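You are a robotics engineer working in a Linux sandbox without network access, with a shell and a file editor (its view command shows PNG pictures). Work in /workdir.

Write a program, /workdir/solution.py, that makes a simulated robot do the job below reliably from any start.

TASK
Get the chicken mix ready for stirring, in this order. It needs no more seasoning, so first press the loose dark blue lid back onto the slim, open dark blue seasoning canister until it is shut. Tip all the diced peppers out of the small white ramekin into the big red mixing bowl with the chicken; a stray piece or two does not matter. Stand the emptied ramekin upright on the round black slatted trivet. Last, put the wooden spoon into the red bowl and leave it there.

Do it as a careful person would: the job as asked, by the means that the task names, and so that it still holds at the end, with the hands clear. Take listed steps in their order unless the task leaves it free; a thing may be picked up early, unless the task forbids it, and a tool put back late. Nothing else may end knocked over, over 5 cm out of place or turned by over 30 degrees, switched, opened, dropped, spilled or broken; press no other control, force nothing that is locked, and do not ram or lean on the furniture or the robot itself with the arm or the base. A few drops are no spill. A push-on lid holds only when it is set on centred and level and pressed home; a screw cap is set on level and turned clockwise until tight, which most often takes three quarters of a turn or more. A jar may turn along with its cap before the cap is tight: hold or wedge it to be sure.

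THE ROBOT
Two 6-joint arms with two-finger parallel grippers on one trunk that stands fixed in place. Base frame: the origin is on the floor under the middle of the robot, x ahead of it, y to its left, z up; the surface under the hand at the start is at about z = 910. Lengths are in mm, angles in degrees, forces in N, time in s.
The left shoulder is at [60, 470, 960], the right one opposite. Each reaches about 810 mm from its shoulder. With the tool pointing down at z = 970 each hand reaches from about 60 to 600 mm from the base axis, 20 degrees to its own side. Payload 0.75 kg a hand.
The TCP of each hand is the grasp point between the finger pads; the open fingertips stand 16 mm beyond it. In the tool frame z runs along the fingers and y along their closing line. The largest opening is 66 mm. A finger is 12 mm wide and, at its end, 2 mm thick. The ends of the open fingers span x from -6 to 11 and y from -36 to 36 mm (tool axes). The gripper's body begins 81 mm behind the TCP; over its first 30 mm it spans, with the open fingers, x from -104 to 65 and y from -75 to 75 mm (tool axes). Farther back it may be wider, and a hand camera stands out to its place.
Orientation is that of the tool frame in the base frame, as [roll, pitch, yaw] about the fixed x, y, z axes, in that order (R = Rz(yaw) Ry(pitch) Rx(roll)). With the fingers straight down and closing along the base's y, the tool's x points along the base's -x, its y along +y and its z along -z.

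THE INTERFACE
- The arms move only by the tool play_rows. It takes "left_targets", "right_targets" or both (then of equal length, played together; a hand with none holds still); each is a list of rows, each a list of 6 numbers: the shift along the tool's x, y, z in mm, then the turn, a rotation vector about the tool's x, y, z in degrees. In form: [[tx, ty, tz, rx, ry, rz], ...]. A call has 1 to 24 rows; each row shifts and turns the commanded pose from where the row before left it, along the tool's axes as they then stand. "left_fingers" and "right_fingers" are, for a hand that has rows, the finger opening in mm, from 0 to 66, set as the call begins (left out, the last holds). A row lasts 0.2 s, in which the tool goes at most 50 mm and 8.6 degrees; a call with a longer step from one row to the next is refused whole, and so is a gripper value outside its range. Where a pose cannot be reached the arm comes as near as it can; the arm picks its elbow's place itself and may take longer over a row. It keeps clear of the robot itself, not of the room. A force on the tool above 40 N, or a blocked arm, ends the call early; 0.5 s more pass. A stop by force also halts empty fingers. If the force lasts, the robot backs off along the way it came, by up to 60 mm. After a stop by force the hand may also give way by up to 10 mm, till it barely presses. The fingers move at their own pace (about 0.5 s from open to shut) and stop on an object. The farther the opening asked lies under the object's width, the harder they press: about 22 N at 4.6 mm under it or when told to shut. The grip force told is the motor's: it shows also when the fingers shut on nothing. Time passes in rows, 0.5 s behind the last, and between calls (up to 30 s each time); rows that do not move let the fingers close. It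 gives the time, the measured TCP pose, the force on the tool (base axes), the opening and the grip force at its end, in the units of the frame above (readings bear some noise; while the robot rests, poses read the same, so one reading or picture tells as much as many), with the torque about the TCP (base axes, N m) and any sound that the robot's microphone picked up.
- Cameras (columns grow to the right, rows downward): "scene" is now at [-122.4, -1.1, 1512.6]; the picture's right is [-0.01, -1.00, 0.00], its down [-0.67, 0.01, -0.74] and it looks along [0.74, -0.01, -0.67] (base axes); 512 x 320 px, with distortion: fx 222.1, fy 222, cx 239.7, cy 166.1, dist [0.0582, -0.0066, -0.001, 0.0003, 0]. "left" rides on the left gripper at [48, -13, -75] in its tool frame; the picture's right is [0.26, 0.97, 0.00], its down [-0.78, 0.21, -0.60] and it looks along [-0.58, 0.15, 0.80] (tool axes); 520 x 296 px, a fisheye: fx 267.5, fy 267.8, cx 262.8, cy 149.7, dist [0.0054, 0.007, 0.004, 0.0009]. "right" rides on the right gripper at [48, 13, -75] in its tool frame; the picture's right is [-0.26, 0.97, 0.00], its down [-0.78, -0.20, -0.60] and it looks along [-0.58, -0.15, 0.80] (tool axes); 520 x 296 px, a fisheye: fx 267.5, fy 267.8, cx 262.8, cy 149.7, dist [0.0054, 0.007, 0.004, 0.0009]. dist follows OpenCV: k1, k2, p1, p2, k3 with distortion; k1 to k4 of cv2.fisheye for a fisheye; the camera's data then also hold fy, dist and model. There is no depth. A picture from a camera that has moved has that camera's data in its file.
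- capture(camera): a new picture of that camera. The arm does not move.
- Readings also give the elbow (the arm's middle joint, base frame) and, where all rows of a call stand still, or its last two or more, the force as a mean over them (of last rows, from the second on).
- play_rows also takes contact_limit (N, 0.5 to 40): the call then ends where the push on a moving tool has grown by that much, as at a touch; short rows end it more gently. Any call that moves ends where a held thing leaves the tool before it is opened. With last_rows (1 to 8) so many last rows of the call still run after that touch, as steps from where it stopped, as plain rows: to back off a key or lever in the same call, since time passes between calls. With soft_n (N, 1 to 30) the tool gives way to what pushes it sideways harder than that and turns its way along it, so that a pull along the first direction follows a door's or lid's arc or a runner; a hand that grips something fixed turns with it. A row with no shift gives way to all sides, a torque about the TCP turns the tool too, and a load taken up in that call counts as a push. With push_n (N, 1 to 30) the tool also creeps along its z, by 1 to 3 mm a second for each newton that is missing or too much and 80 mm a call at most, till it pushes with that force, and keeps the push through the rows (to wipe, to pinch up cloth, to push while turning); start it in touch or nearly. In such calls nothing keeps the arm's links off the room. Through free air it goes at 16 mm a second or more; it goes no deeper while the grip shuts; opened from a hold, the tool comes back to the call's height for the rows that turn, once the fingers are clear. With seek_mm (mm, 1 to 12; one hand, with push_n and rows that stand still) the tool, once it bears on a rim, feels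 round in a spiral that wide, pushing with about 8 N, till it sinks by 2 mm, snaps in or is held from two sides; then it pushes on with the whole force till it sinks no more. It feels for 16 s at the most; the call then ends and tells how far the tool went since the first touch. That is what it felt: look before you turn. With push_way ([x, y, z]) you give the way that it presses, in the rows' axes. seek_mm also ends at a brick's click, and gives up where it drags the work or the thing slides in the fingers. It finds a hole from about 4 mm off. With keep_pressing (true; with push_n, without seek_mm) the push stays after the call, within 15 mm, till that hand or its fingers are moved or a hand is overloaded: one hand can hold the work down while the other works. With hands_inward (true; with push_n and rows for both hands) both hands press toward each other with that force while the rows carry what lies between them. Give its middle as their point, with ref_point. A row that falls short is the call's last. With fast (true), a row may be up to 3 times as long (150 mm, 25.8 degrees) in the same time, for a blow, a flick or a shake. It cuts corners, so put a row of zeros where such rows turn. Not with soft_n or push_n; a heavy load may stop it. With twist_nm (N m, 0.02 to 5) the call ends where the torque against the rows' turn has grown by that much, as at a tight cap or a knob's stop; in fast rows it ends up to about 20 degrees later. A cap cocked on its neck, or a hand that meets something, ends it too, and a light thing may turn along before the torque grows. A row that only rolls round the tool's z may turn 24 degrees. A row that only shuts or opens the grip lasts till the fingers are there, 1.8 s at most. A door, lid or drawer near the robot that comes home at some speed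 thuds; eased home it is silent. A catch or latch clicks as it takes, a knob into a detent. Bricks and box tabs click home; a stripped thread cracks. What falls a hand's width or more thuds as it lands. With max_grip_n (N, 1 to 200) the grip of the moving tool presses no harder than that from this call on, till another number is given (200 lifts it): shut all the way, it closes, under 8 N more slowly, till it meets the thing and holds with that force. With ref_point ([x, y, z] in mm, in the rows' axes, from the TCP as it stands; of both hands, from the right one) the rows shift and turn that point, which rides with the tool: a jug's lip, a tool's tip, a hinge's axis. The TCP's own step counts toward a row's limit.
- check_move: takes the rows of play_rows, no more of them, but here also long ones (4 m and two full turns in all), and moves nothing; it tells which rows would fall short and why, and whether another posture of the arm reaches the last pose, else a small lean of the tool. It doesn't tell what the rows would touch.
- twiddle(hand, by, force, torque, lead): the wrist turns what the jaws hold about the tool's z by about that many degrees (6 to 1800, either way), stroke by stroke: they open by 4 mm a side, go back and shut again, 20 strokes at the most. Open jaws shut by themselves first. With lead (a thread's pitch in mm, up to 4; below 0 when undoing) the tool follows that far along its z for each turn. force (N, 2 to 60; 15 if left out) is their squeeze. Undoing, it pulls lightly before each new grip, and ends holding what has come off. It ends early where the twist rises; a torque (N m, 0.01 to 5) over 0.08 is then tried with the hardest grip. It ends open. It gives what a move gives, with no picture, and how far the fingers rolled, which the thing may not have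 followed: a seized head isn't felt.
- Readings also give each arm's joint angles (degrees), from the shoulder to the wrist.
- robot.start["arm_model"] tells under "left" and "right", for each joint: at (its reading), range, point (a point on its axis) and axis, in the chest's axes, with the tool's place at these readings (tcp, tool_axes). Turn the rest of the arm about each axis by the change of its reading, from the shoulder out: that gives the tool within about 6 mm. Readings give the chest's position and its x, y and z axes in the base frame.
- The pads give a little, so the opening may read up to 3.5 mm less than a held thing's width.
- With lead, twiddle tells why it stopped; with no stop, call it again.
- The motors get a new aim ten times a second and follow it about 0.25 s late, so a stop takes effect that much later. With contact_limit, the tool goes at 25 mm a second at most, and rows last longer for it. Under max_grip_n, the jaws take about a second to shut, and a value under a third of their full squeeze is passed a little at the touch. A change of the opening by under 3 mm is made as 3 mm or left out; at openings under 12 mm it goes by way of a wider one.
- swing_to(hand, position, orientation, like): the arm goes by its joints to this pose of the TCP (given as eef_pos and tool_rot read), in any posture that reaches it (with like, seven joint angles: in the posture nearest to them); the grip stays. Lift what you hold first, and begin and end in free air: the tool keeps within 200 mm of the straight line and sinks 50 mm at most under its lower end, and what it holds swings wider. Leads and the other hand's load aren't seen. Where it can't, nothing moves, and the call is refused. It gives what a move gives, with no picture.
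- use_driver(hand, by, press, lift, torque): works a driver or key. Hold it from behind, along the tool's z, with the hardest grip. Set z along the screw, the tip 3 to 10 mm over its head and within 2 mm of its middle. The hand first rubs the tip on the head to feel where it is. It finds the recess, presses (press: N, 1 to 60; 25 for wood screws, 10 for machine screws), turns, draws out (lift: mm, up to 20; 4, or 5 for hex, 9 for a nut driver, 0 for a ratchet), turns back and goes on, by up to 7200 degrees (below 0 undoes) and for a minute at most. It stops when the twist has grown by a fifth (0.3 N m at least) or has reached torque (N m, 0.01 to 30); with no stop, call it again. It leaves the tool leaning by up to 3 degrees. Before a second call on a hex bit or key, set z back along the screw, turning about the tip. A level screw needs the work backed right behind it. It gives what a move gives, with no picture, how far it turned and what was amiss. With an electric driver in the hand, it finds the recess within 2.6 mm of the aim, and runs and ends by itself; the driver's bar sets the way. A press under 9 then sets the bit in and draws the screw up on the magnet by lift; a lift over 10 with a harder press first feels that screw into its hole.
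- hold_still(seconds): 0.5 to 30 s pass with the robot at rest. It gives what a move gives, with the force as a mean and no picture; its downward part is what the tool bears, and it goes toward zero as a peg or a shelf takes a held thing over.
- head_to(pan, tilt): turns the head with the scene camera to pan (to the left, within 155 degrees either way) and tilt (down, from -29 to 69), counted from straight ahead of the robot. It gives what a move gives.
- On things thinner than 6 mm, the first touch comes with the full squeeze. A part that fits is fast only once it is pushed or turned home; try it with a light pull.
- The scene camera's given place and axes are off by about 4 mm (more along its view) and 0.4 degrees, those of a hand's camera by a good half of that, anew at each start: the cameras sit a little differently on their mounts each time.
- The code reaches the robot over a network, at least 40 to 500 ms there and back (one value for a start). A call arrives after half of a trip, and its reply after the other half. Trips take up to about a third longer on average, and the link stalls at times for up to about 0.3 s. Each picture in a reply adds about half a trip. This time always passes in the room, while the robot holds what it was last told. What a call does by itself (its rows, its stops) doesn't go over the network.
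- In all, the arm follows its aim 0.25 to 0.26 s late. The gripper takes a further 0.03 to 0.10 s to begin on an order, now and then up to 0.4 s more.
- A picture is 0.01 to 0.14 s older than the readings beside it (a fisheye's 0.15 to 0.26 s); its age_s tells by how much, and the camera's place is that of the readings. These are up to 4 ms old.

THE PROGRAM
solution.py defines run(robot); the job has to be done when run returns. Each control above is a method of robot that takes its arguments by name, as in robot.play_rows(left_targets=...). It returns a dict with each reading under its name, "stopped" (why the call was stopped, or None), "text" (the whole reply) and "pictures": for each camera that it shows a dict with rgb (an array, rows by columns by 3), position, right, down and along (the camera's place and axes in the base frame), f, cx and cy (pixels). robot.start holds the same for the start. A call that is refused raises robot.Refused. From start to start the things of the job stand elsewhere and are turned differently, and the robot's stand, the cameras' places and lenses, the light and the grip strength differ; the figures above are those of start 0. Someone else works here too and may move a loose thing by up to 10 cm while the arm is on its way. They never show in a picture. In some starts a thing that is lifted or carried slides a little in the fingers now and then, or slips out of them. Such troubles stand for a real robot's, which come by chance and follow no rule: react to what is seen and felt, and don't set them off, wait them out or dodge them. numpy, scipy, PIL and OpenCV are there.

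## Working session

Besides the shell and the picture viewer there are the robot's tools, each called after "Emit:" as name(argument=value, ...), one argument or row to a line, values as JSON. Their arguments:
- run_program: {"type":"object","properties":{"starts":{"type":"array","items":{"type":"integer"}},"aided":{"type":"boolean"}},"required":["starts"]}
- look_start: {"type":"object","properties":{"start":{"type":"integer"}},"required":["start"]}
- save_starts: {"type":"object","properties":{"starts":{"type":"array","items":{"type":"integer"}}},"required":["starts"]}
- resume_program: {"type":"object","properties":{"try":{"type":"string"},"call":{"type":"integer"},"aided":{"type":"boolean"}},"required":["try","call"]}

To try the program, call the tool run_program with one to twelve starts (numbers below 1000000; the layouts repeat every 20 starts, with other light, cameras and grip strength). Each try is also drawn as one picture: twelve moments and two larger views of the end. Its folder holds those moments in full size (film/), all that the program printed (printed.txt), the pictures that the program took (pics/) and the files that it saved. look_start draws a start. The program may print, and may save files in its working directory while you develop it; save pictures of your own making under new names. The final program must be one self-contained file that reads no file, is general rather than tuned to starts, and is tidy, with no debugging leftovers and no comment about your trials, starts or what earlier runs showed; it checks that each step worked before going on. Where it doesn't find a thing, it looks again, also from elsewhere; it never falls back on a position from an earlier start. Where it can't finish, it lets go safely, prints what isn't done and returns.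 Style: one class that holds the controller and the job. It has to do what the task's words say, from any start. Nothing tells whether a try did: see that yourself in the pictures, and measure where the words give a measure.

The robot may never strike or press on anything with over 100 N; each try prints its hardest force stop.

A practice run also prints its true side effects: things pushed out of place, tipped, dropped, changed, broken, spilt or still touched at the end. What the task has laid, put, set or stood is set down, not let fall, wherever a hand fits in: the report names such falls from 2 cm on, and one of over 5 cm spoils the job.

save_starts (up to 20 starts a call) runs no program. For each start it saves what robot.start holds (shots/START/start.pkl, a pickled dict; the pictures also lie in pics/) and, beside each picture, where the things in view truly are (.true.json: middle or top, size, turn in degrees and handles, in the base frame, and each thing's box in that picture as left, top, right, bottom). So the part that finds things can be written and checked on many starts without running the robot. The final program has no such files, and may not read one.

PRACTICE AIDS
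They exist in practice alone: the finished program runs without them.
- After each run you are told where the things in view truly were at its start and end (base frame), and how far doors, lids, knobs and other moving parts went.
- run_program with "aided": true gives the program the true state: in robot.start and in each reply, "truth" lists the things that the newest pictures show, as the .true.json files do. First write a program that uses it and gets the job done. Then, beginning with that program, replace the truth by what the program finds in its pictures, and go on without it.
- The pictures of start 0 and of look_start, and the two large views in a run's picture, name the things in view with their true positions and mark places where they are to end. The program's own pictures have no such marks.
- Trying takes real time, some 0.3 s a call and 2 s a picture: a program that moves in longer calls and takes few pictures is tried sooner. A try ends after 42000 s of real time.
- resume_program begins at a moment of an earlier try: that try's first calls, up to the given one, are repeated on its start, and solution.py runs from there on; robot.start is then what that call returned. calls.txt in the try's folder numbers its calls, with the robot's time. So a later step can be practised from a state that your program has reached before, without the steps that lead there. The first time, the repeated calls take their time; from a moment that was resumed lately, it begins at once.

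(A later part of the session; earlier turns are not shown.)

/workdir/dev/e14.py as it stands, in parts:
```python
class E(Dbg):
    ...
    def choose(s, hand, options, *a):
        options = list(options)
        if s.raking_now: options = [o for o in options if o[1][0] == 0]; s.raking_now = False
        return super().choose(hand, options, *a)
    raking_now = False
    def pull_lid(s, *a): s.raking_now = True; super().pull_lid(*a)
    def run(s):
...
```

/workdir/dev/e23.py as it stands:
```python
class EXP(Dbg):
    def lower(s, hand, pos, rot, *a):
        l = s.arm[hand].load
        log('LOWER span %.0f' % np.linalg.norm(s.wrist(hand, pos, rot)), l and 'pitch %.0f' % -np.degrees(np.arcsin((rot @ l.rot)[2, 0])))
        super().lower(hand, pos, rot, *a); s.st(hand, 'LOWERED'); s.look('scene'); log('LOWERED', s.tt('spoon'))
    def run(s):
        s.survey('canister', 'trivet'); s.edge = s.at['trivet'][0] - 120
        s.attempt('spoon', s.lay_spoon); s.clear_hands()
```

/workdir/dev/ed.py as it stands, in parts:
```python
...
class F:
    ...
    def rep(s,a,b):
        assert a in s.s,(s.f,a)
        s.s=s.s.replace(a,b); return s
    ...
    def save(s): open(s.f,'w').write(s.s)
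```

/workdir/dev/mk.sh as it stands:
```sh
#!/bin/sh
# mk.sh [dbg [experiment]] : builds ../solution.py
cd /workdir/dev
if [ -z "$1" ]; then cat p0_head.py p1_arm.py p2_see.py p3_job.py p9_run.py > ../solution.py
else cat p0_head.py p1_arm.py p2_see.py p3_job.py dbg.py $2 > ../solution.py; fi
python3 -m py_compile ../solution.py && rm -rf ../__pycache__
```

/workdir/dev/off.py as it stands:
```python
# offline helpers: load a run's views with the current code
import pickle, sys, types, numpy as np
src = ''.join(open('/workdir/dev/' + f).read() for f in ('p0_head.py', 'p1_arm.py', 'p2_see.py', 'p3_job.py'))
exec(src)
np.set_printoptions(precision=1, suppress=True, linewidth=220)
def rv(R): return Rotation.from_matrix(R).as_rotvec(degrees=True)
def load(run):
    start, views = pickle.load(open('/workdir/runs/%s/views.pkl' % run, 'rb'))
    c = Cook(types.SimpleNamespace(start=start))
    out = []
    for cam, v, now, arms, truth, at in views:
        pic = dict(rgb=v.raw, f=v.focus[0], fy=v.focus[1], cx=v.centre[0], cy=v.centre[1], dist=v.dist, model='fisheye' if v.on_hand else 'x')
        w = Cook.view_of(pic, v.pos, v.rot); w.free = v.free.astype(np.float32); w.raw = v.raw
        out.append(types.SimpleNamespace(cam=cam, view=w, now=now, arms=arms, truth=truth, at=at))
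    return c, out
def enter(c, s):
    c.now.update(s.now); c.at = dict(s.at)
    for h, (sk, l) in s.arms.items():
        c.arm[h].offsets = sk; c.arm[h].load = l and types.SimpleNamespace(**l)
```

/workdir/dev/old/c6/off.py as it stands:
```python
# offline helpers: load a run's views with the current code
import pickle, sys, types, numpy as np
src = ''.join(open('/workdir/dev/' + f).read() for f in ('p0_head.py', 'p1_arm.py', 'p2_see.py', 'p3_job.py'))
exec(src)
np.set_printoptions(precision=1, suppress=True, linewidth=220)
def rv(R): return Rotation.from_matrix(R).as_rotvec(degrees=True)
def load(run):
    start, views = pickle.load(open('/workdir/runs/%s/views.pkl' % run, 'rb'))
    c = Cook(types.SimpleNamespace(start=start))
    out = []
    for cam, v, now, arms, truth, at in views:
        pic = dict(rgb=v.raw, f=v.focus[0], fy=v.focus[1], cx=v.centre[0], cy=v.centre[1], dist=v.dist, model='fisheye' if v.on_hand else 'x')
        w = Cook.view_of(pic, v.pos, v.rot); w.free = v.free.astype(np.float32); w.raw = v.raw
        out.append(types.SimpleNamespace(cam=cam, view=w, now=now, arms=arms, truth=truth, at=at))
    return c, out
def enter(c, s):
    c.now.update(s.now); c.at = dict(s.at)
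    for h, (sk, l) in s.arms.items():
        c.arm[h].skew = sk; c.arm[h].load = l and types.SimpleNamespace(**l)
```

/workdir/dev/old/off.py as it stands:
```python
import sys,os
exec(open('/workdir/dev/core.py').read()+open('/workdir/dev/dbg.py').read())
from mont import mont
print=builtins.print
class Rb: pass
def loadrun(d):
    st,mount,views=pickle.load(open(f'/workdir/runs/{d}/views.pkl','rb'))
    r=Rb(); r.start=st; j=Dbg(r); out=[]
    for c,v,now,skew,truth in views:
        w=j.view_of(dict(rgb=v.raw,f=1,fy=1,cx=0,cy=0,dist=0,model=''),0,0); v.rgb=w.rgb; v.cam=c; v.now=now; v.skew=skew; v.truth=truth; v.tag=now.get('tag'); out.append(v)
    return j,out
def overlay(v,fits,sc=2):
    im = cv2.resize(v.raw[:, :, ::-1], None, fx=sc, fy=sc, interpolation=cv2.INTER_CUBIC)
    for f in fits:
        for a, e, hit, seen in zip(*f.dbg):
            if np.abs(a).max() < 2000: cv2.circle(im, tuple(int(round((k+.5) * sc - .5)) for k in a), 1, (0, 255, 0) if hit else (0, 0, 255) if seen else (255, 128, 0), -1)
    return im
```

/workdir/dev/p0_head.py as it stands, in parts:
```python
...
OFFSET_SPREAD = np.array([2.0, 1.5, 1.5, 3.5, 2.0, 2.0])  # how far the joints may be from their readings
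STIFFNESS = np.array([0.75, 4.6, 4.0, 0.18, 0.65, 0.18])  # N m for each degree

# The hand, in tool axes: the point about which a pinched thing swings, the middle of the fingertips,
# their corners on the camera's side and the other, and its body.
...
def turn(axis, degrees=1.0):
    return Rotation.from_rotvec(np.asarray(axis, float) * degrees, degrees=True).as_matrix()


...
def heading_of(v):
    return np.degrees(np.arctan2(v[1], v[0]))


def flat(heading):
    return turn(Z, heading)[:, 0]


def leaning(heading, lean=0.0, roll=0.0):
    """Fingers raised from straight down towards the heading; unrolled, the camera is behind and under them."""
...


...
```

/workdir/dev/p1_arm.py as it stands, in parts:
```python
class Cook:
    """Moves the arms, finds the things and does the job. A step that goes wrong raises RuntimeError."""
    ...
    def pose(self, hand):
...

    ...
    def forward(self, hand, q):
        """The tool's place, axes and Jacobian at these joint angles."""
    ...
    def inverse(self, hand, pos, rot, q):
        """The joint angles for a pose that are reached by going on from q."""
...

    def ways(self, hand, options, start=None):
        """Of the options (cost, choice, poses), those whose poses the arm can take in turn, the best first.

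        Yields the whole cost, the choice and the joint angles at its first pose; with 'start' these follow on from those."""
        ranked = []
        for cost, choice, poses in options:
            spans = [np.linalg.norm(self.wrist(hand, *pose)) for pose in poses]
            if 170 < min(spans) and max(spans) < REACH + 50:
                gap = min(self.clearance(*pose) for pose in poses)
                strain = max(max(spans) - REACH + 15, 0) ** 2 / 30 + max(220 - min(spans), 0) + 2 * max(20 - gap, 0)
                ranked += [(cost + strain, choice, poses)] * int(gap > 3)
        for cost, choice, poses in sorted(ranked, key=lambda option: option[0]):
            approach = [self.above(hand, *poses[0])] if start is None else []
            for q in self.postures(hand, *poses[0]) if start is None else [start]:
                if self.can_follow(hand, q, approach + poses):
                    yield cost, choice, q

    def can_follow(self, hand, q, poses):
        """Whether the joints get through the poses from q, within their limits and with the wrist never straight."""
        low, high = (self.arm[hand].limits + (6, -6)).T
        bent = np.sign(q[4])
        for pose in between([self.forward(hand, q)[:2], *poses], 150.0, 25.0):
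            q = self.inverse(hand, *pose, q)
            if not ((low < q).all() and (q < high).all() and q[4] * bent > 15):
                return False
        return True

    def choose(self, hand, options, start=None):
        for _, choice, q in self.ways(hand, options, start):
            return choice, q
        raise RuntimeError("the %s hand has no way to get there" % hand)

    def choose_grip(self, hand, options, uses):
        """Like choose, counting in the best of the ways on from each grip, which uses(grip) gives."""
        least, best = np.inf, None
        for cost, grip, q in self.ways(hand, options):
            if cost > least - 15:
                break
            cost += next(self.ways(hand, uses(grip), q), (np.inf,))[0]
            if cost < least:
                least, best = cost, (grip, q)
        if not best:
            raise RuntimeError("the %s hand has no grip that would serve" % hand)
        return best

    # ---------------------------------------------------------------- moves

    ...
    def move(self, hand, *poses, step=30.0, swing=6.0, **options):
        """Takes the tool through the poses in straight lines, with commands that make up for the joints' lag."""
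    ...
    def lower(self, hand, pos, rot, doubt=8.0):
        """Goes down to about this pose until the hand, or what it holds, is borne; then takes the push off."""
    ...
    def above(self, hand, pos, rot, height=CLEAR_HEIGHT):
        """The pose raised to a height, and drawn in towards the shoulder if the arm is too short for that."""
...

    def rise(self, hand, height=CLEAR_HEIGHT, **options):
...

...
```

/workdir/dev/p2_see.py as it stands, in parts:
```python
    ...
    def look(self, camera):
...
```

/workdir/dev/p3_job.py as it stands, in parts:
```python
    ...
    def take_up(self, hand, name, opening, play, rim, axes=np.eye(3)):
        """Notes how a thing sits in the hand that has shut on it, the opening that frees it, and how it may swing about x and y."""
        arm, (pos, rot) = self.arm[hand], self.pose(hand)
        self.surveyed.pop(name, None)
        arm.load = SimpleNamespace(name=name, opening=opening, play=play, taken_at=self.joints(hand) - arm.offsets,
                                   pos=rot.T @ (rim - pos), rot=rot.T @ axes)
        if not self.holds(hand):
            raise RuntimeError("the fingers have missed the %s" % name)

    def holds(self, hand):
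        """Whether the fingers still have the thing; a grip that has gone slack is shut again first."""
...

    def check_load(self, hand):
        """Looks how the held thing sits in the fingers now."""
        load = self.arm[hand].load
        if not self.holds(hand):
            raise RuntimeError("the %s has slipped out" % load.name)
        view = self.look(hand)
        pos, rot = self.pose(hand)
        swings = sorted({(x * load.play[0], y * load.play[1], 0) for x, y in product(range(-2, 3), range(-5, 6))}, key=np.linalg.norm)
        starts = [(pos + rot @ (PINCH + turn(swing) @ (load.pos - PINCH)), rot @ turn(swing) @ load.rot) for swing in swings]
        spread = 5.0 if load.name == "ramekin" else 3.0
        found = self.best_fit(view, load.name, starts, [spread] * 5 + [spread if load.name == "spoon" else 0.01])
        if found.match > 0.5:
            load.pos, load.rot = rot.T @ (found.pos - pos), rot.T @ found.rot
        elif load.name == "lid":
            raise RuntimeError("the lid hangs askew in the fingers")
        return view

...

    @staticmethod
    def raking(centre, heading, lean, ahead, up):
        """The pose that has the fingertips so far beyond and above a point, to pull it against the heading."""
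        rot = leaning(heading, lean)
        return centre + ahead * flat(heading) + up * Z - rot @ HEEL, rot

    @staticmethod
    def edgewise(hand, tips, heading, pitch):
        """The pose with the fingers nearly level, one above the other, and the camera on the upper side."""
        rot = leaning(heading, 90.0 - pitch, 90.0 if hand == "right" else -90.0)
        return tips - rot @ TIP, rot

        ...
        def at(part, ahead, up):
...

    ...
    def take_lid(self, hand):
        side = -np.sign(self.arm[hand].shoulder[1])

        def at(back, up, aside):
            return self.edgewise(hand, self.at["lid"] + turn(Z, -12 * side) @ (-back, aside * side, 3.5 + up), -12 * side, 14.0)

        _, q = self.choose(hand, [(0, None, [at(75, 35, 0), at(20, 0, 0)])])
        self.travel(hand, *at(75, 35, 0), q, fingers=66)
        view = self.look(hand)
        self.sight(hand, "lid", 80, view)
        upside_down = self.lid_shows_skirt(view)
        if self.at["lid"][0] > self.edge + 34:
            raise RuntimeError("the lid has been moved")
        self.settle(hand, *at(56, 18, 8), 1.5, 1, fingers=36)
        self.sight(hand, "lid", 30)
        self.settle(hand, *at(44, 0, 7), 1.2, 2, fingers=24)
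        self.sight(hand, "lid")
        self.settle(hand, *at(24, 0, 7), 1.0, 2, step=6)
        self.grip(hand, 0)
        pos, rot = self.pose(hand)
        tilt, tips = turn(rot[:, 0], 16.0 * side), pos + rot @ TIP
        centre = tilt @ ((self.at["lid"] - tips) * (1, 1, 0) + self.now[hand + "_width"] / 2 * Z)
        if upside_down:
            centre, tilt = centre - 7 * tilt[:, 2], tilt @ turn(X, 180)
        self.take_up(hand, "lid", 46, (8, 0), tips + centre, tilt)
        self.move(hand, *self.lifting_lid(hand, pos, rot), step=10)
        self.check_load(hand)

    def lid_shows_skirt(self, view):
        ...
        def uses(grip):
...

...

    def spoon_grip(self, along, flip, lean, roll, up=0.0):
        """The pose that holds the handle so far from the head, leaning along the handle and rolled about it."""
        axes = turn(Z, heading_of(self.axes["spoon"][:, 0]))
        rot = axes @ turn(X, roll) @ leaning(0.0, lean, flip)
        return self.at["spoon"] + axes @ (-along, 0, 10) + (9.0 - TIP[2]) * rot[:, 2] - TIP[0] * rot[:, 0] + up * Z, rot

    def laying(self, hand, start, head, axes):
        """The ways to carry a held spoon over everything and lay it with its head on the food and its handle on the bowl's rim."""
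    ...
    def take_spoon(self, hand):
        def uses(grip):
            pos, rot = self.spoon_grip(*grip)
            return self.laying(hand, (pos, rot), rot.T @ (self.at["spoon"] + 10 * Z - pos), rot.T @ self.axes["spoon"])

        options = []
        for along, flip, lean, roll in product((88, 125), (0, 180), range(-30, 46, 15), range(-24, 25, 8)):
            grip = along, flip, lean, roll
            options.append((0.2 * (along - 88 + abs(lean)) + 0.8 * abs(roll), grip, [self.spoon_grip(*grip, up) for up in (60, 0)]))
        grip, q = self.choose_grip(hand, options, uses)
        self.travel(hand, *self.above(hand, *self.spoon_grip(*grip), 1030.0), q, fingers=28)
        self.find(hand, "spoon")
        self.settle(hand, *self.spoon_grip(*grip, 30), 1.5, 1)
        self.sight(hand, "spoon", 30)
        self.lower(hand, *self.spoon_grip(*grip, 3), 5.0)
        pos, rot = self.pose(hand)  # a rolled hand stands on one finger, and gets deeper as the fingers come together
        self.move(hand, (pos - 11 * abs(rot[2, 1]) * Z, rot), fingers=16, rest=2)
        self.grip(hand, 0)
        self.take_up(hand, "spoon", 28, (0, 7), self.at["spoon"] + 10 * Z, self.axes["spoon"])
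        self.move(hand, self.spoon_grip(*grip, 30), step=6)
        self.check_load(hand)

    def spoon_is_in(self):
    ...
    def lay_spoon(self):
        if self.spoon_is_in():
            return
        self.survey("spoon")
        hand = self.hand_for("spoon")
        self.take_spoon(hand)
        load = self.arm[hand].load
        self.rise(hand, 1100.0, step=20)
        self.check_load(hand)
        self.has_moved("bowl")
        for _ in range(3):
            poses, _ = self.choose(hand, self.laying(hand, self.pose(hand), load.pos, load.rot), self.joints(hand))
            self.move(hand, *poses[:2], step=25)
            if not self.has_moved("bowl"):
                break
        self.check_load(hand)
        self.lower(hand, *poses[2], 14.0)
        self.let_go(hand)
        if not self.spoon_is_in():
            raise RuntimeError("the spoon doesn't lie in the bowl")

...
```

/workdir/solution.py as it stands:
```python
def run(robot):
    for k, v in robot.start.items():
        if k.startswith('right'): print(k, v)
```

```bash
cd /workdir/dev; python3 - <<'EOF'
from ed import *
F('p1_arm.py').rep('''    def ways(self, hand, options, start=None):
        """Of the options (cost, choice, poses), those whose poses the arm can take in turn, the best first.

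        Yields the whole cost, the choice and the joint angles at its first pose; with 'start' these follow on from those."""
''','''    def ways(self, hand, options, start=None, margin=6.0):
        """Of the options (cost, choice, poses), those whose poses the arm can take in turn with a margin to spare, the best first.

        Yields the whole cost, the choice and the joint angles at its first pose; with 'start' these follow on from those."""
''').rep('''            if 170 < min(spans) and max(spans) < REACH + 50:''','''            if 170 < min(spans) and max(spans) < REACH + 62 - 2 * margin:''').rep(
'''int(gap > 3)''','''int(gap > margin - 3)''').rep('''                if self.can_follow(hand, q, approach + poses):''','''                if self.can_follow(hand, q, approach + poses, margin):''').rep(
'''    def can_follow(self, hand, q, poses):''','''    def can_follow(self, hand, q, poses, margin):''').rep('''(self.arm[hand].limits + (6, -6)).T''','''(self.arm[hand].limits + (margin, -margin)).T''').rep(
'''q[4] * bent > 15''','''q[4] * bent > 9 + margin''').rep('''        for _, choice, q in self.ways(hand, options, start):
            return choice, q
''','''        options = list(options)
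        for margin in (6.0, 2.0):
            for _, choice, q in self.ways(hand, options, start, margin):
                return choice, q
''').save()
F('p3_job.py').rep('''        if not self.holds(hand):
            raise RuntimeError("the fingers have missed the %s" % name)
''','''        self.check_grip(hand)
''').rep('''    def check_load(self, hand):
        """Looks how the held thing sits in the fingers now."""
        load = self.arm[hand].load
        if not self.holds(hand):
            raise RuntimeError("the %s has slipped out" % load.name)
        view = self.look(hand)
''','''    def check_grip(self, hand):
        if not self.holds(hand):
            raise RuntimeError("the %s is not between the fingers" % self.arm[hand].load.name)

    def check_load(self, hand):
        """Looks how the held lid or ramekin sits in the fingers now."""
        self.check_grip(hand)
        view, load = self.look(hand), self.arm[hand].load
''').rep('''[spread] * 5 + [spread if load.name == "spoon" else 0.01])''','''[spread] * 5 + [0.01])''').rep('''    def spoon_grip(self, along, flip, lean, roll, up=0.0):
        """The pose that holds the handle so far from the head, leaning along the handle and rolled about it."""
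        axes = turn(Z, heading_of(self.axes["spoon"][:, 0]))
        rot = axes @ turn(X, roll) @ leaning(0.0, lean, flip)
        return self.at["spoon"] + axes @ (-along, 0, 10) + (9.0 - TIP[2]) * rot[:, 2] - TIP[0] * rot[:, 0] + up * Z, rot
''','''    @staticmethod
    def spoon_in_hand(along, flip, lean, roll):
        """The spoon's head and axes in the tool's, for a grip so far from the head that leans along the handle and is rolled about it."""
        axes = (turn(X, roll) @ leaning(0.0, lean, flip)).T
        return TIP - 9 * Z + along * axes[:, 0], axes

    def spoon_grip(self, grip, up=0.0):
        head, axes = self.spoon_in_hand(*grip)
        rot = turn(Z, heading_of(self.axes["spoon"][:, 0])) @ axes.T
        return self.at["spoon"] + (10 + up) * Z - rot @ head, rot
''').rep('''            pos, rot = self.spoon_grip(*grip)
            return self.laying(hand, (pos, rot), rot.T @ (self.at["spoon"] + 10 * Z - pos), rot.T @ self.axes["spoon"])
''','''            return self.laying(hand, self.spoon_grip(grip), *self.spoon_in_hand(*grip))
''').rep('''        self.take_up(hand, "spoon", 28, (0, 7), self.at["spoon"] + 10 * Z, self.axes["spoon"])
        self.move(hand, self.spoon_grip(*grip, 30), step=6)
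        self.check_load(hand)
''','''        (pos, rot), (head, axes) = self.pose(hand), self.spoon_in_hand(*grip)
        self.take_up(hand, "spoon", 28, (0, 0), pos + rot @ head, rot @ axes)
        self.move(hand, self.spoon_grip(grip, 30), step=6)
        self.check_grip(hand)
''').rep('''        self.rise(hand, 1100.0, step=20)
        self.check_load(hand)
''','''        self.rise(hand, 1100.0, step=20)
        self.check_grip(hand)
''').rep('''        self.check_load(hand)
        self.lower(hand, *poses[2], 14.0)''','''        self.check_grip(hand)
        self.lower(hand, *poses[2], 14.0)''').save()
s=open('p3_job.py').read().replace('self.spoon_grip(*grip','self.spoon_grip(grip'); open('p3_job.py','w').write(s)
EOF
sed -n '/- the spoon$/,/- the job$/p' p3_job.py; cat ed.py
```

```text
    # ---------------------------------------------------------------- the spoon

    @staticmethod
    def spoon_in_hand(along, flip, lean, roll):
        """The spoon's head and axes in the tool's, for a grip so far from the head that leans along the handle and is rolled about it."""
        axes = (turn(X, roll) @ leaning(0.0, lean, flip)).T
        return TIP - 9 * Z + along * axes[:, 0], axes

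    def spoon_grip(self, grip, up=0.0):
        head, axes = self.spoon_in_hand(*grip)
        rot = turn(Z, heading_of(self.axes["spoon"][:, 0])) @ axes.T
        return self.at["spoon"] + (10 + up) * Z - rot @ head, rot

    def laying(self, hand, start, head, axes):
        """The ways to carry a held spoon over everything and lay it with its head on the food and its handle on the bowl's rim."""
        for yaw, roll, steeper in product(range(0, 360, 15), range(-45, 46, 15), (0, 8, 16)):  # a steeper spoon reaches farther
            rot = turn(Z, yaw) @ turn(Y, 20.0 + steeper) @ turn(X, roll) @ axes.T
            cost = 1.2 * abs(roll) + 6 * steeper + 0.03 * np.linalg.norm(turn_between(start[1], rot))
            for aside in (0, 30, -30, 55, -55):
                pos = self.at["bowl"] + turn(Z, yaw) @ (165 - np.sqrt(133 ** 2 - aside ** 2), aside, 63) - rot @ head
                poses = [self.above(hand, *start, pos[2] + 110), self.above(hand, pos, rot, pos[2] + 110), (pos, rot)]
                yield cost + 0.4 * abs(aside), poses, poses

    def take_spoon(self, hand):
        def uses(grip):
            return self.laying(hand, self.spoon_grip(grip), *self.spoon_in_hand(*grip))

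        options = []
        for along, flip, lean, roll in product((88, 125), (0, 180), range(-30, 46, 15), range(-24, 25, 8)):
            grip = along, flip, lean, roll
            options.append((0.2 * (along - 88 + abs(lean)) + 0.8 * abs(roll), grip, [self.spoon_grip(grip, up) for up in (60, 0)]))
        grip, q = self.choose_grip(hand, options, uses)
        self.travel(hand, *self.above(hand, *self.spoon_grip(grip), 1030.0), q, fingers=28)
        self.find(hand, "spoon")
        self.settle(hand, *self.spoon_grip(grip, 30), 1.5, 1)
        self.sight(hand, "spoon", 30)
        self.lower(hand, *self.spoon_grip(grip, 3), 5.0)
        pos, rot = self.pose(hand)  # a rolled hand stands on one finger, and gets deeper as the fingers come together
        self.move(hand, (pos - 11 * abs(rot[2, 1]) * Z, rot), fingers=16, rest=2)
        self.grip(hand, 0)
        (pos, rot), (head, axes) = self.pose(hand), self.spoon_in_hand(*grip)
        self.take_up(hand, "spoon", 28, (0, 0), pos + rot @ head, rot @ axes)
        self.move(hand, self.spoon_grip(grip, 30), step=6)
        self.check_grip(hand)

    def spoon_is_in(self):
        self.clear_hands()
        self.survey("bowl")
        return self.spot(self.look("scene"), "spoon in the bowl", self.at["bowl"], 84) is not None

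    def lay_spoon(self):
        if self.spoon_is_in():
            return
        self.survey("spoon")
        hand = self.hand_for("spoon")
        self.take_spoon(hand)
        load = self.arm[hand].load
        self.rise(hand, 1100.0, step=20)
        self.check_grip(hand)
        self.has_moved("bowl")
        for _ in range(3):
            poses, _ = self.choose(hand, self.laying(hand, self.pose(hand), load.pos, load.rot), self.joints(hand))
            self.move(hand, *poses[:2], step=25)
            if not self.has_moved("bowl"):
                break
        self.check_grip(hand)
        self.lower(hand, *poses[2], 14.0)
        self.let_go(hand)
        if not self.spoon_is_in():
            raise RuntimeError("the spoon doesn't lie in the bowl")

    # ---------------------------------------------------------------- the job
import re
class F:
    def __init__(s,f): s.f=f; s.s=open(f).read()
    def rep(s,a,b):
        assert a in s.s,(s.f,a)
        s.s=s.s.replace(a,b); return s
    def cut(s,a,b,new):
        i=s.s.index(a); j=s.s.index(b,i+1); s.s=s.s[:i]+new+s.s[j:]; return s
    def save(s): open(s.f,'w').write(s.s)
```

```bash
cd /workdir/dev; cat > t_spall.py <<'EOF'
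exec(open('off.py').read())
import time
from multiprocessing import Pool
class Stop(Exception): pass
def job(a):
    n,(dx,dy)=a
    start=pickle.load(open('../shots/%d/start.pkl'%n,'rb'))
    c=Cook(types.SimpleNamespace(start=start)); c.edge=220+dx
    rng=np.random.default_rng(n); out=[]; got=[]
    def travel(h,p,r,q,**k): raise Stop
    c.travel=travel
    og=c.choose_grip
    def cg(h,o,u):
        g,q=og(h,o,u); got.append((g,q)); return g,q
    c.choose_grip=cg
    for k in range(10):
        d=np.array([dx,dy,0.]); e=rng.normal(6,8,3)*(1,1,0)
        c.arm['right'].load=None
        c.at=dict(canister=np.array([400,-280,910.])+d+rng.normal(0,4,3)*(1,1,0),bowl=np.array([400,-50,910.])+d+e,trivet=np.array([340,360,910.])+d,spoon=np.array([539,-454,910.])+d+2*e)
        if k>=5:
            m=['spoon','bowl'][k%2]; c.at[m]=c.at[m]+flat(rng.uniform(0,360))*rng.uniform(40,100)
        c.axes['spoon']=turn(Z,-89+rng.normal(0,2))
        try: c.take_spoon('right')
        except Stop: pass
        except RuntimeError as x: out.append('NOGRIP'); continue
        g,q=got[-1]
        c.at['spoon']=c.at['spoon']-2*e+rng.normal(0,3,3); c.axes['spoon']=turn(Z,-89+rng.normal(0,1))
        c.at['bowl']=c.at['bowl']+rng.normal(0,1,3)*(1,1,0)
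        pos,rot=c.above('right',*c.spoon_grip(g),1100.); q=c.inverse('right',pos,rot,q)+rng.normal(0,.3,6)
        c.arm['right'].load=types.SimpleNamespace(name='spoon')
        o=list(c.laying('right',c.forward('right',q)[:2],*c.spoon_in_hand(*g)))
        w6=next(c.ways('right',o,q),None); w2=w6 or next(c.ways('right',o,q,2.0),None)
        out.append('%s:%s'%(','.join(map(str,g)),'%.0f'%w6[0] if w6 else 'lenient' if w2 else 'NONE'))
    return n,out
L=[(0,(0,0)),(2,(0,100)),(5,(0,50)),(14,(0,-50)),(15,(100,100)),(16,(50,0)),(17,(50,-50))]
with Pool(4) as p:
    for n,o in p.map(job,L): print(n,*o)
EOF
time python3 t_spall.py
```

```text
0 88,180,-30,0:8 88,180,-30,0:8 88,0,-15,0:11 88,0,-15,0:11 88,180,-30,0:8 88,180,-30,0:15 88,0,-15,0:11 88,0,0,8:8 88,0,0,16:8 88,0,0,8:8
2 88,180,-30,0:13 88,180,-30,8:27 88,180,-30,8:38 88,180,-30,8:20 88,180,-30,0:10 88,0,-15,0:11 88,180,-30,24:42 88,180,-30,0:8 88,180,-30,16:29 125,0,15,24:70
5 88,180,-30,0:8 88,180,-30,0:8 88,180,-30,8:14 88,180,-30,8:14 88,180,-30,0:8 88,0,-15,0:11 88,180,-30,0:8 88,180,-30,0:8 88,180,-30,8:14 88,180,-30,0:98
14 88,0,0,8:8 88,0,0,8:8 88,0,-15,0:11 88,0,0,0:8 88,180,-15,8:8 88,180,-30,0:8 88,0,0,16:8 88,0,0,0:8 88,0,0,16:8 88,180,-30,0:9
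15 125,180,-15,24:75 125,180,-15,24:70 125,180,-15,24:69 125,180,-15,24:97 88,180,-30,24:174 88,180,-30,24:33 NOGRIP 88,180,-30,24:199 NOGRIP NOGRIP
16 88,180,-15,16:8 88,180,-15,8:10 88,0,0,24:12 88,180,-15,24:18 88,180,-15,16:8 88,180,-15,8:8 88,180,-15,8:14 88,180,-15,16:8 88,180,-30,8:14 88,180,-15,8:8
17 88,0,0,24:10 88,0,0,24:10 88,0,0,16:8 88,0,0,16:8 88,0,0,24:10 88,180,-15,16:8 88,180,-30,8:14 88,180,-15,16:26 NOGRIP 88,0,0,8:8
real	1m51.347s
user	3m29.001s
sys	0m0.184s
```

```bash
cd /workdir/dev; python3 - <<'EOF'
from ed import *
F('p1_arm.py').rep('''        least, best = np.inf, None
        for cost, grip, q in self.ways(hand, options):
            if cost > least - 15:
                break
            cost += next(self.ways(hand, uses(grip), q), (np.inf,))[0]
            if cost < least:
                least, best = cost, (grip, q)
        if not best:
            raise RuntimeError("the %s hand has no grip that would serve" % hand)
        return best
''','''        least, best = np.inf, None
        for margin in MARGINS:
            for cost, grip, q in self.ways(hand, options, None, margin):
                if cost > least - 15:
                    break
                cost += next(self.ways(hand, uses(grip), q, margin), (np.inf,))[0]
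                if cost < least:
                    least, best = cost, (grip, q)
            if best:
                return best
        raise RuntimeError("the %s hand has no grip that would serve" % hand)
''').rep('for margin in (6.0, 2.0):','for margin in MARGINS:').rep('options, start=None, margin=6.0):','options, start, margin):').save()
F('p0_head.py').rep('''STIFFNESS = np.array([0.75, 4.6, 4.0, 0.18, 0.65, 0.18])  # N m for each degree
''','''STIFFNESS = np.array([0.75, 4.6, 4.0, 0.18, 0.65, 0.18])  # N m for each degree
MARGINS = (6.0, 2.0)  # kept from the joints' limits and from things: as a rule, and where nothing else will do
''').save()
EOF
sed -i "s/c.ways('right',o,q),None)/c.ways('right',o,q,6.0),None)/; s/^L=.*/L=[(15,(100,100)),(17,(50,-50))]/" t_spall.py; time python3 t_spall.py; ./mk.sh dbg e23.py
```

```text
15 125,180,-15,24:75 125,180,-15,24:70 125,180,-15,24:69 125,180,-15,24:97 88,180,-30,24:174 88,180,-30,24:33 NOGRIP 88,180,-30,24:199 NOGRIP 125,180,-15,24:lenient
17 88,0,0,24:10 88,0,0,24:10 88,0,0,16:8 88,0,0,16:8 88,0,0,24:10 88,180,-15,16:8 88,180,-30,8:14 88,180,-15,16:26 88,180,-15,24:18 88,180,-15,16:8
real	0m45.286s
user	1m10.210s
sys	0m0.114s
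```

Emit:
run_program(
  starts=[0,2,14,15,16,17,35,5],
  aided=true,
)

```text
start 0: the program ran to its end; ended at 73 s after 52 calls; force stops 0; side effects: none; picture: runs/093_start0/film.png
truly, at the start (base frame, mm): seasoning canister middle [400.0, -280.0, 965.0], turned -90.0 degrees; ramekin middle [360.0, 190.0, 939.0], turned -90.0 degrees; mixing bowl middle [400.0, -50.0, 966.0], turned -90.0 degrees; trivet middle [340.0, 360.0, 919.0], turned -90.0 degrees; wooden spoon middle [537.0, -345.0, 922.0], turned -89.0 degrees; canister lid middle [340.0, -380.0, 914.0], turned -90.0 degrees; spoon rest middle [537.0, -335.0, 917.0], turned -89.0 degrees; top worktop unit drawer middle [458.0, 370.0, 780.0], slid to 0.0 (shut 0.0, open 475.0)
truly, at the end (base frame, mm): seasoning canister middle [400.0, -280.0, 965.0], turned -90.0 degrees; ramekin middle [360.0, 190.0, 939.0], turned -90.0 degrees; mixing bowl middle [400.0, -50.0, 966.0], turned -90.0 degrees; trivet middle [340.0, 360.0, 919.0], turned -90.0 degrees; wooden spoon middle [390.0, 12.0, 1004.0], turned -89.0 degrees; canister lid middle [340.0, -380.0, 914.0], turned -90.0 degrees; spoon rest middle [537.0, -335.0, 917.0], turned -89.0 degrees; top worktop unit drawer middle [458.0, 370.0, 780.0], slid to 0.0 (shut 0.0, open 475.0)
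truly, parts that move: top worktop unit drawer slides from 0 (shut) to 475 (open) mm: 0 at the start, 0 to 0 on the way, 0 at the end

start 2: the program ran to its end; ended at 71 s after 51 calls; force stops 0; side effects: none; picture: runs/093_start2/film.png
truly, at the start (base frame, mm): seasoning canister middle [400.0, -180.0, 965.0], turned -90.0 degrees; ramekin middle [360.0, 290.0, 939.0], turned -90.0 degrees; mixing bowl middle [400.0, 50.0, 966.0], turned -90.0 degrees; trivet middle [340.0, 460.0, 919.0], turned -90.0 degrees; wooden spoon middle [537.0, -245.0, 922.0], turned -89.0 degrees; canister lid middle [340.0, -280.0, 914.0], turned -90.0 degrees; chip bowl middle [580.0, -650.0, 953.0], turned -90.0 degrees; top worktop unit drawer middle [458.0, 470.0, 780.0], slid to 0.0 (shut 0.0, open 475.0); spoon rest middle [537.0, -235.0, 917.0], turned -89.0 degrees
truly, at the end (base frame, mm): seasoning canister middle [400.0, -180.0, 965.0], turned -90.0 degrees; ramekin middle [360.0, 290.0, 939.0], turned -90.0 degrees; mixing bowl middle [400.0, 50.0, 966.0], turned -90.0 degrees; trivet middle [340.0, 460.0, 919.0], turned -90.0 degrees; wooden spoon middle [443.0, 115.0, 1010.0], turned -122.0 degrees; canister lid middle [340.0, -280.0, 914.0], turned -90.0 degrees; chip bowl middle [580.0, -650.0, 953.0], turned -90.0 degrees; top worktop unit drawer middle [458.0, 470.0, 780.0], slid to 0.0 (shut 0.0, open 475.0); spoon rest middle [537.0, -235.0, 917.0], turned -89.0 degrees
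truly, parts that move: top worktop unit drawer slides from 0 (shut) to 475 (open) mm: 0 at the start, 0 to 0 on the way, 0 at the end

start 14: the program ran to its end; ended at 57 s after 52 calls; force stops 0; side effects: none; picture: runs/093_start14/film.png
truly, at the start (base frame, mm): seasoning canister middle [400.0, -330.0, 965.0], turned -90.0 degrees; ramekin middle [360.0, 140.0, 939.0], turned -90.0 degrees; mixing bowl middle [400.0, -100.0, 966.0], turned -90.0 degrees; trivet middle [340.0, 310.0, 919.0], turned -90.0 degrees; wooden spoon middle [537.0, -395.0, 922.0], turned -89.0 degrees; canister lid middle [340.0, -430.0, 914.0], turned -90.0 degrees; spoon rest middle [537.0, -385.0, 917.0], turned -89.0 degrees; top worktop unit drawer middle [458.0, 320.0, 780.0], slid to 0.0 (shut 0.0, open 475.0)
truly, at the end (base frame, mm): seasoning canister middle [400.0, -330.0, 965.0], turned -90.0 degrees; ramekin middle [360.0, 140.0, 939.0], turned -90.0 degrees; mixing bowl middle [400.0, -100.0, 966.0], turned -90.0 degrees; trivet middle [340.0, 310.0, 919.0], turned -90.0 degrees; wooden spoon middle [400.0, -29.0, 1007.0], turned -94.0 degrees; canister lid middle [340.0, -430.0, 914.0], turned -90.0 degrees; spoon rest middle [537.0, -385.0, 917.0], turned -89.0 degrees; top worktop unit drawer middle [458.0, 320.0, 780.0], slid to 0.0 (shut 0.0, open 475.0)
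truly, parts that move: top worktop unit drawer slides from 0 (shut) to 475 (open) mm: 0 at the start, 0 to 0 on the way, 0 at the end

start 15: the program ran to its end; ended at 61 s after 48 calls; force stops 0; side effects: none; picture: runs/093_start15/film.png
truly, at the start (base frame, mm): seasoning canister middle [500.0, -180.0, 965.0], turned -90.0 degrees; ramekin middle [460.0, 290.0, 939.0], turned -90.0 degrees; mixing bowl middle [500.0, 50.0, 966.0], turned -90.0 degrees; trivet middle [440.0, 460.0, 919.0], turned -90.0 degrees; wooden spoon middle [637.0, -245.0, 922.0], turned -89.0 degrees; canister lid middle [440.0, -280.0, 914.0], turned -90.0 degrees
truly, at the end (base frame, mm): seasoning canister middle [500.0, -180.0, 965.0], turned -90.0 degrees; ramekin middle [460.0, 290.0, 939.0], turned -90.0 degrees; mixing bowl middle [500.0, 50.0, 966.0], turned -89.0 degrees; trivet middle [440.0, 460.0, 919.0], turned -90.0 degrees; wooden spoon middle [449.0, 88.0, 1003.0], turned -39.0 degrees; canister lid middle [440.0, -280.0, 914.0], turned -90.0 degrees

start 16: the program ran to its end; ended at 64 s after 57 calls; force stops 0; side effects: none; picture: runs/093_start16/film.png
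truly, at the start (base frame, mm): seasoning canister middle [450.0, -280.0, 965.0], turned -90.0 degrees; ramekin middle [410.0, 190.0, 939.0], turned -90.0 degrees; mixing bowl middle [450.0, -50.0, 966.0], turned -90.0 degrees; trivet middle [390.0, 360.0, 919.0], turned -90.0 degrees; wooden spoon middle [587.0, -345.0, 922.0], turned -89.0 degrees; canister lid middle [390.0, -380.0, 914.0], turned -90.0 degrees; spoon rest middle [587.0, -335.0, 917.0], turned -89.0 degrees; top worktop unit drawer middle [508.0, 370.0, 780.0], slid to 0.0 (shut 0.0, open 475.0)
truly, at the end (base frame, mm): seasoning canister middle [450.0, -280.0, 965.0], turned -90.0 degrees; ramekin middle [410.0, 190.0, 939.0], turned -90.0 degrees; mixing bowl middle [450.0, -50.0, 966.0], turned -90.0 degrees; trivet middle [390.0, 360.0, 919.0], turned -90.0 degrees; wooden spoon middle [459.0, 3.0, 998.0], turned -76.0 degrees; canister lid middle [390.0, -380.0, 914.0], turned -90.0 degrees; spoon rest middle [590.0, -335.0, 917.0], turned -89.0 degrees; top worktop unit drawer middle [508.0, 370.0, 780.0], slid to 0.0 (shut 0.0, open 475.0)
truly, parts that move: top worktop unit drawer slides from 0 (shut) to 475 (open) mm: 0 at the start, 0 to 0 on the way, 0 at the end

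start 17: the program ran to its end; ended at 62 s after 56 calls; force stops 0; side effects: none; picture: runs/093_start17/film.png
truly, at the start (base frame, mm): seasoning canister middle [450.0, -330.0, 965.0], turned -90.0 degrees; ramekin middle [410.0, 140.0, 939.0], turned -90.0 degrees; mixing bowl middle [450.0, -100.0, 966.0], turned -90.0 degrees; trivet middle [390.0, 310.0, 919.0], turned -90.0 degrees; wooden spoon middle [587.0, -395.0, 922.0], turned -89.0 degrees; canister lid middle [390.0, -430.0, 914.0], turned -90.0 degrees; spoon rest middle [587.0, -385.0, 917.0], turned -89.0 degrees
truly, at the end (base frame, mm): seasoning canister middle [450.0, -330.0, 965.0], turned -90.0 degrees; ramekin middle [410.0, 140.0, 939.0], turned -90.0 degrees; mixing bowl middle [450.0, -100.0, 966.0], turned -90.0 degrees; trivet middle [390.0, 310.0, 919.0], turned -90.0 degrees; wooden spoon middle [447.0, -36.0, 1003.0], turned -99.0 degrees; canister lid middle [390.0, -430.0, 914.0], turned -90.0 degrees; spoon rest middle [588.0, -385.0, 917.0], turned -89.0 degrees
truly, parts that move: top worktop unit drawer slides from 0 (shut) to 475 (open) mm: 0 at the start, 0 to 0 on the way, 0 at the end

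start 35: the program ran to its end; ended at 57 s after 48 calls; force stops 0; side effects: none; picture: runs/093_start35/film.png
truly, at the start (base frame, mm): seasoning canister middle [500.0, -180.0, 965.0], turned -90.0 degrees; ramekin middle [460.0, 290.0, 939.0], turned -90.0 degrees; mixing bowl middle [500.0, 50.0, 966.0], turned -90.0 degrees; trivet middle [440.0, 460.0, 919.0], turned -90.0 degrees; wooden spoon middle [637.0, -245.0, 922.0], turned -89.0 degrees; canister lid middle [440.0, -280.0, 914.0], turned -90.0 degrees
truly, at the end (base frame, mm): seasoning canister middle [500.0, -180.0, 965.0], turned -90.0 degrees; ramekin middle [460.0, 290.0, 939.0], turned -90.0 degrees; mixing bowl middle [500.0, 50.0, 966.0], turned -90.0 degrees; trivet middle [440.0, 460.0, 919.0], turned -90.0 degrees; wooden spoon middle [429.0, 82.0, 1008.0], turned -39.0 degrees; canister lid middle [440.0, -280.0, 914.0], turned -90.0 degrees

start 5: the program ran to its end; ended at 62 s after 49 calls; force stops 0; side effects: none; picture: runs/093_start5/film.png
truly, at the start (base frame, mm): seasoning canister middle [400.0, -230.0, 965.0], turned -90.0 degrees; ramekin middle [360.0, 240.0, 939.0], turned -90.0 degrees; mixing bowl middle [400.0, 0.0, 966.0], turned -90.0 degrees; trivet middle [340.0, 410.0, 919.0], turned -90.0 degrees; wooden spoon middle [537.0, -295.0, 922.0], turned -89.0 degrees; canister lid middle [340.0, -330.0, 914.0], turned -90.0 degrees; spoon rest middle [537.0, -285.0, 917.0], turned -89.0 degrees; top worktop unit drawer middle [458.0, 420.0, 780.0], slid to 0.0 (shut 0.0, open 475.0); chip bowl middle [580.0, -700.0, 953.0], turned -90.0 degrees
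truly, at the end (base frame, mm): seasoning canister middle [400.0, -230.0, 965.0], turned -90.0 degrees; ramekin middle [360.0, 240.0, 939.0], turned -90.0 degrees; mixing bowl middle [400.0, 0.0, 966.0], turned -90.0 degrees; trivet middle [340.0, 410.0, 919.0], turned -90.0 degrees; wooden spoon middle [396.0, 77.0, 1008.0], turned -86.0 degrees; canister lid middle [340.0, -330.0, 914.0], turned -90.0 degrees; spoon rest middle [539.0, -283.0, 917.0], turned -89.0 degrees; top worktop unit drawer middle [458.0, 420.0, 780.0], slid to 0.0 (shut 0.0, open 475.0); chip bowl middle [580.0, -700.0, 953.0], turned -90.0 degrees
truly, parts that move: top worktop unit drawer slides from 0 (shut) to 475 (open) mm: 0 at the start, 0 to 0 on the way, 0 at the end
```

```bash
cd /workdir; cat dev/ends.py; python3 dev/ends.py 093; grep -h "LOWERED\|PRINT\|grip choice" runs/093*/log.txt | grep -v "^LOWERED  *c" | cut -c1-150; cd dev; ./mk.sh; cp ../solution.py old/clean_c13a.py
```

```text
import sys, glob, cv2, numpy as np, os
rows=[]
for run in sorted(sum((glob.glob('/workdir/runs/%s_start*'%n) for n in sys.argv[1:]),[])):
    L=sorted(glob.glob(run+'/pics/*_left.png')); S=sorted(glob.glob(run+'/pics/*_scene.png'))
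    a=cv2.resize(cv2.imread(L[-1])[:, :400],(270,200))
    s=cv2.resize(cv2.imread(S[-1])[90:250,80:400],(400,200),interpolation=cv2.INTER_CUBIC)
    im=np.hstack([a,s]); cv2.putText(im,os.path.basename(run),(3,12),0,.45,(0,255,255),1); rows.append(im)
while len(rows)%2: rows.append(rows[0]*0)
cv2.imwrite('/workdir/dev/m.png',np.vstack([np.hstack(rows[i:i+2]) for i in range(0,len(rows),2)]))
 grip choice [ 88   0 -15   0] [ 5. 24. 71. 15. 84. 93.] 1.4s
LOWERED spoon [537.0, -345.0, 922.0] tilt 0 yaw -89.0
LOWERED spoon [390.0, 13.0, 1004.0] tilt 22 yaw -88.0
 grip choice [88  0  0  0] [ 6. 26. 67.  0. 87. 96.] 0.4s
LOWERED spoon [537.0, -395.0, 922.0] tilt 0 yaw -89.0
LOWERED spoon [400.0, -29.0, 1007.0] tilt 23 yaw -94.0
 grip choice [125 180 -15  24] [ 20.  44.  40.   7.  69. -75.] 4.8s
LOWERED spoon [641.0, -243.0, 922.0] tilt 0 yaw -89.0
LOWERED spoon [445.0, 87.0, 1008.0] tilt 19 yaw -38.0
 grip choice [ 88 180 -15  16] [  5.  28.  66.  15.  69. -92.] 1.0s
LOWERED spoon [588.0, -345.0, 922.0] tilt 0 yaw -89.0
LOWERED spoon [456.0, 26.0, 1007.0] tilt 25 yaw -88.0
 grip choice [88  0  0 16] [ 5. 24. 72. -1. 68. 95.] 0.9s
LOWERED spoon [587.0, -395.0, 922.0] tilt 0 yaw -89.0
LOWERED spoon [448.0, -35.0, 1003.0] tilt 23 yaw -99.0
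 grip choice [ 88 180 -30   0] [ 12.  31.  64.  30.  80. -82.] 4.2s
LOWERED spoon [537.0, -245.0, 922.0] tilt 0 yaw -89.0
LOWERED spoon [447.0, 120.0, 1011.0] tilt 24 yaw -122.0
 grip choice [125 180 -15  24] [ 19.  39.  49.   8.  65. -78.] 7.5s
LOWERED spoon [641.0, -243.0, 922.0] tilt 0 yaw -89.0
LOWERED spoon [426.0, 82.0, 1009.0] tilt 23 yaw -37.0
 grip choice [ 88 180 -30   0] [  5.  29.  66.  30.  83. -90.] 2.3s
LOWERED spoon [539.0, -293.0, 922.0] tilt 0 yaw -89.0
LOWERED spoon [395.0, 84.0, 1010.0] tilt 25 yaw -84.0
```

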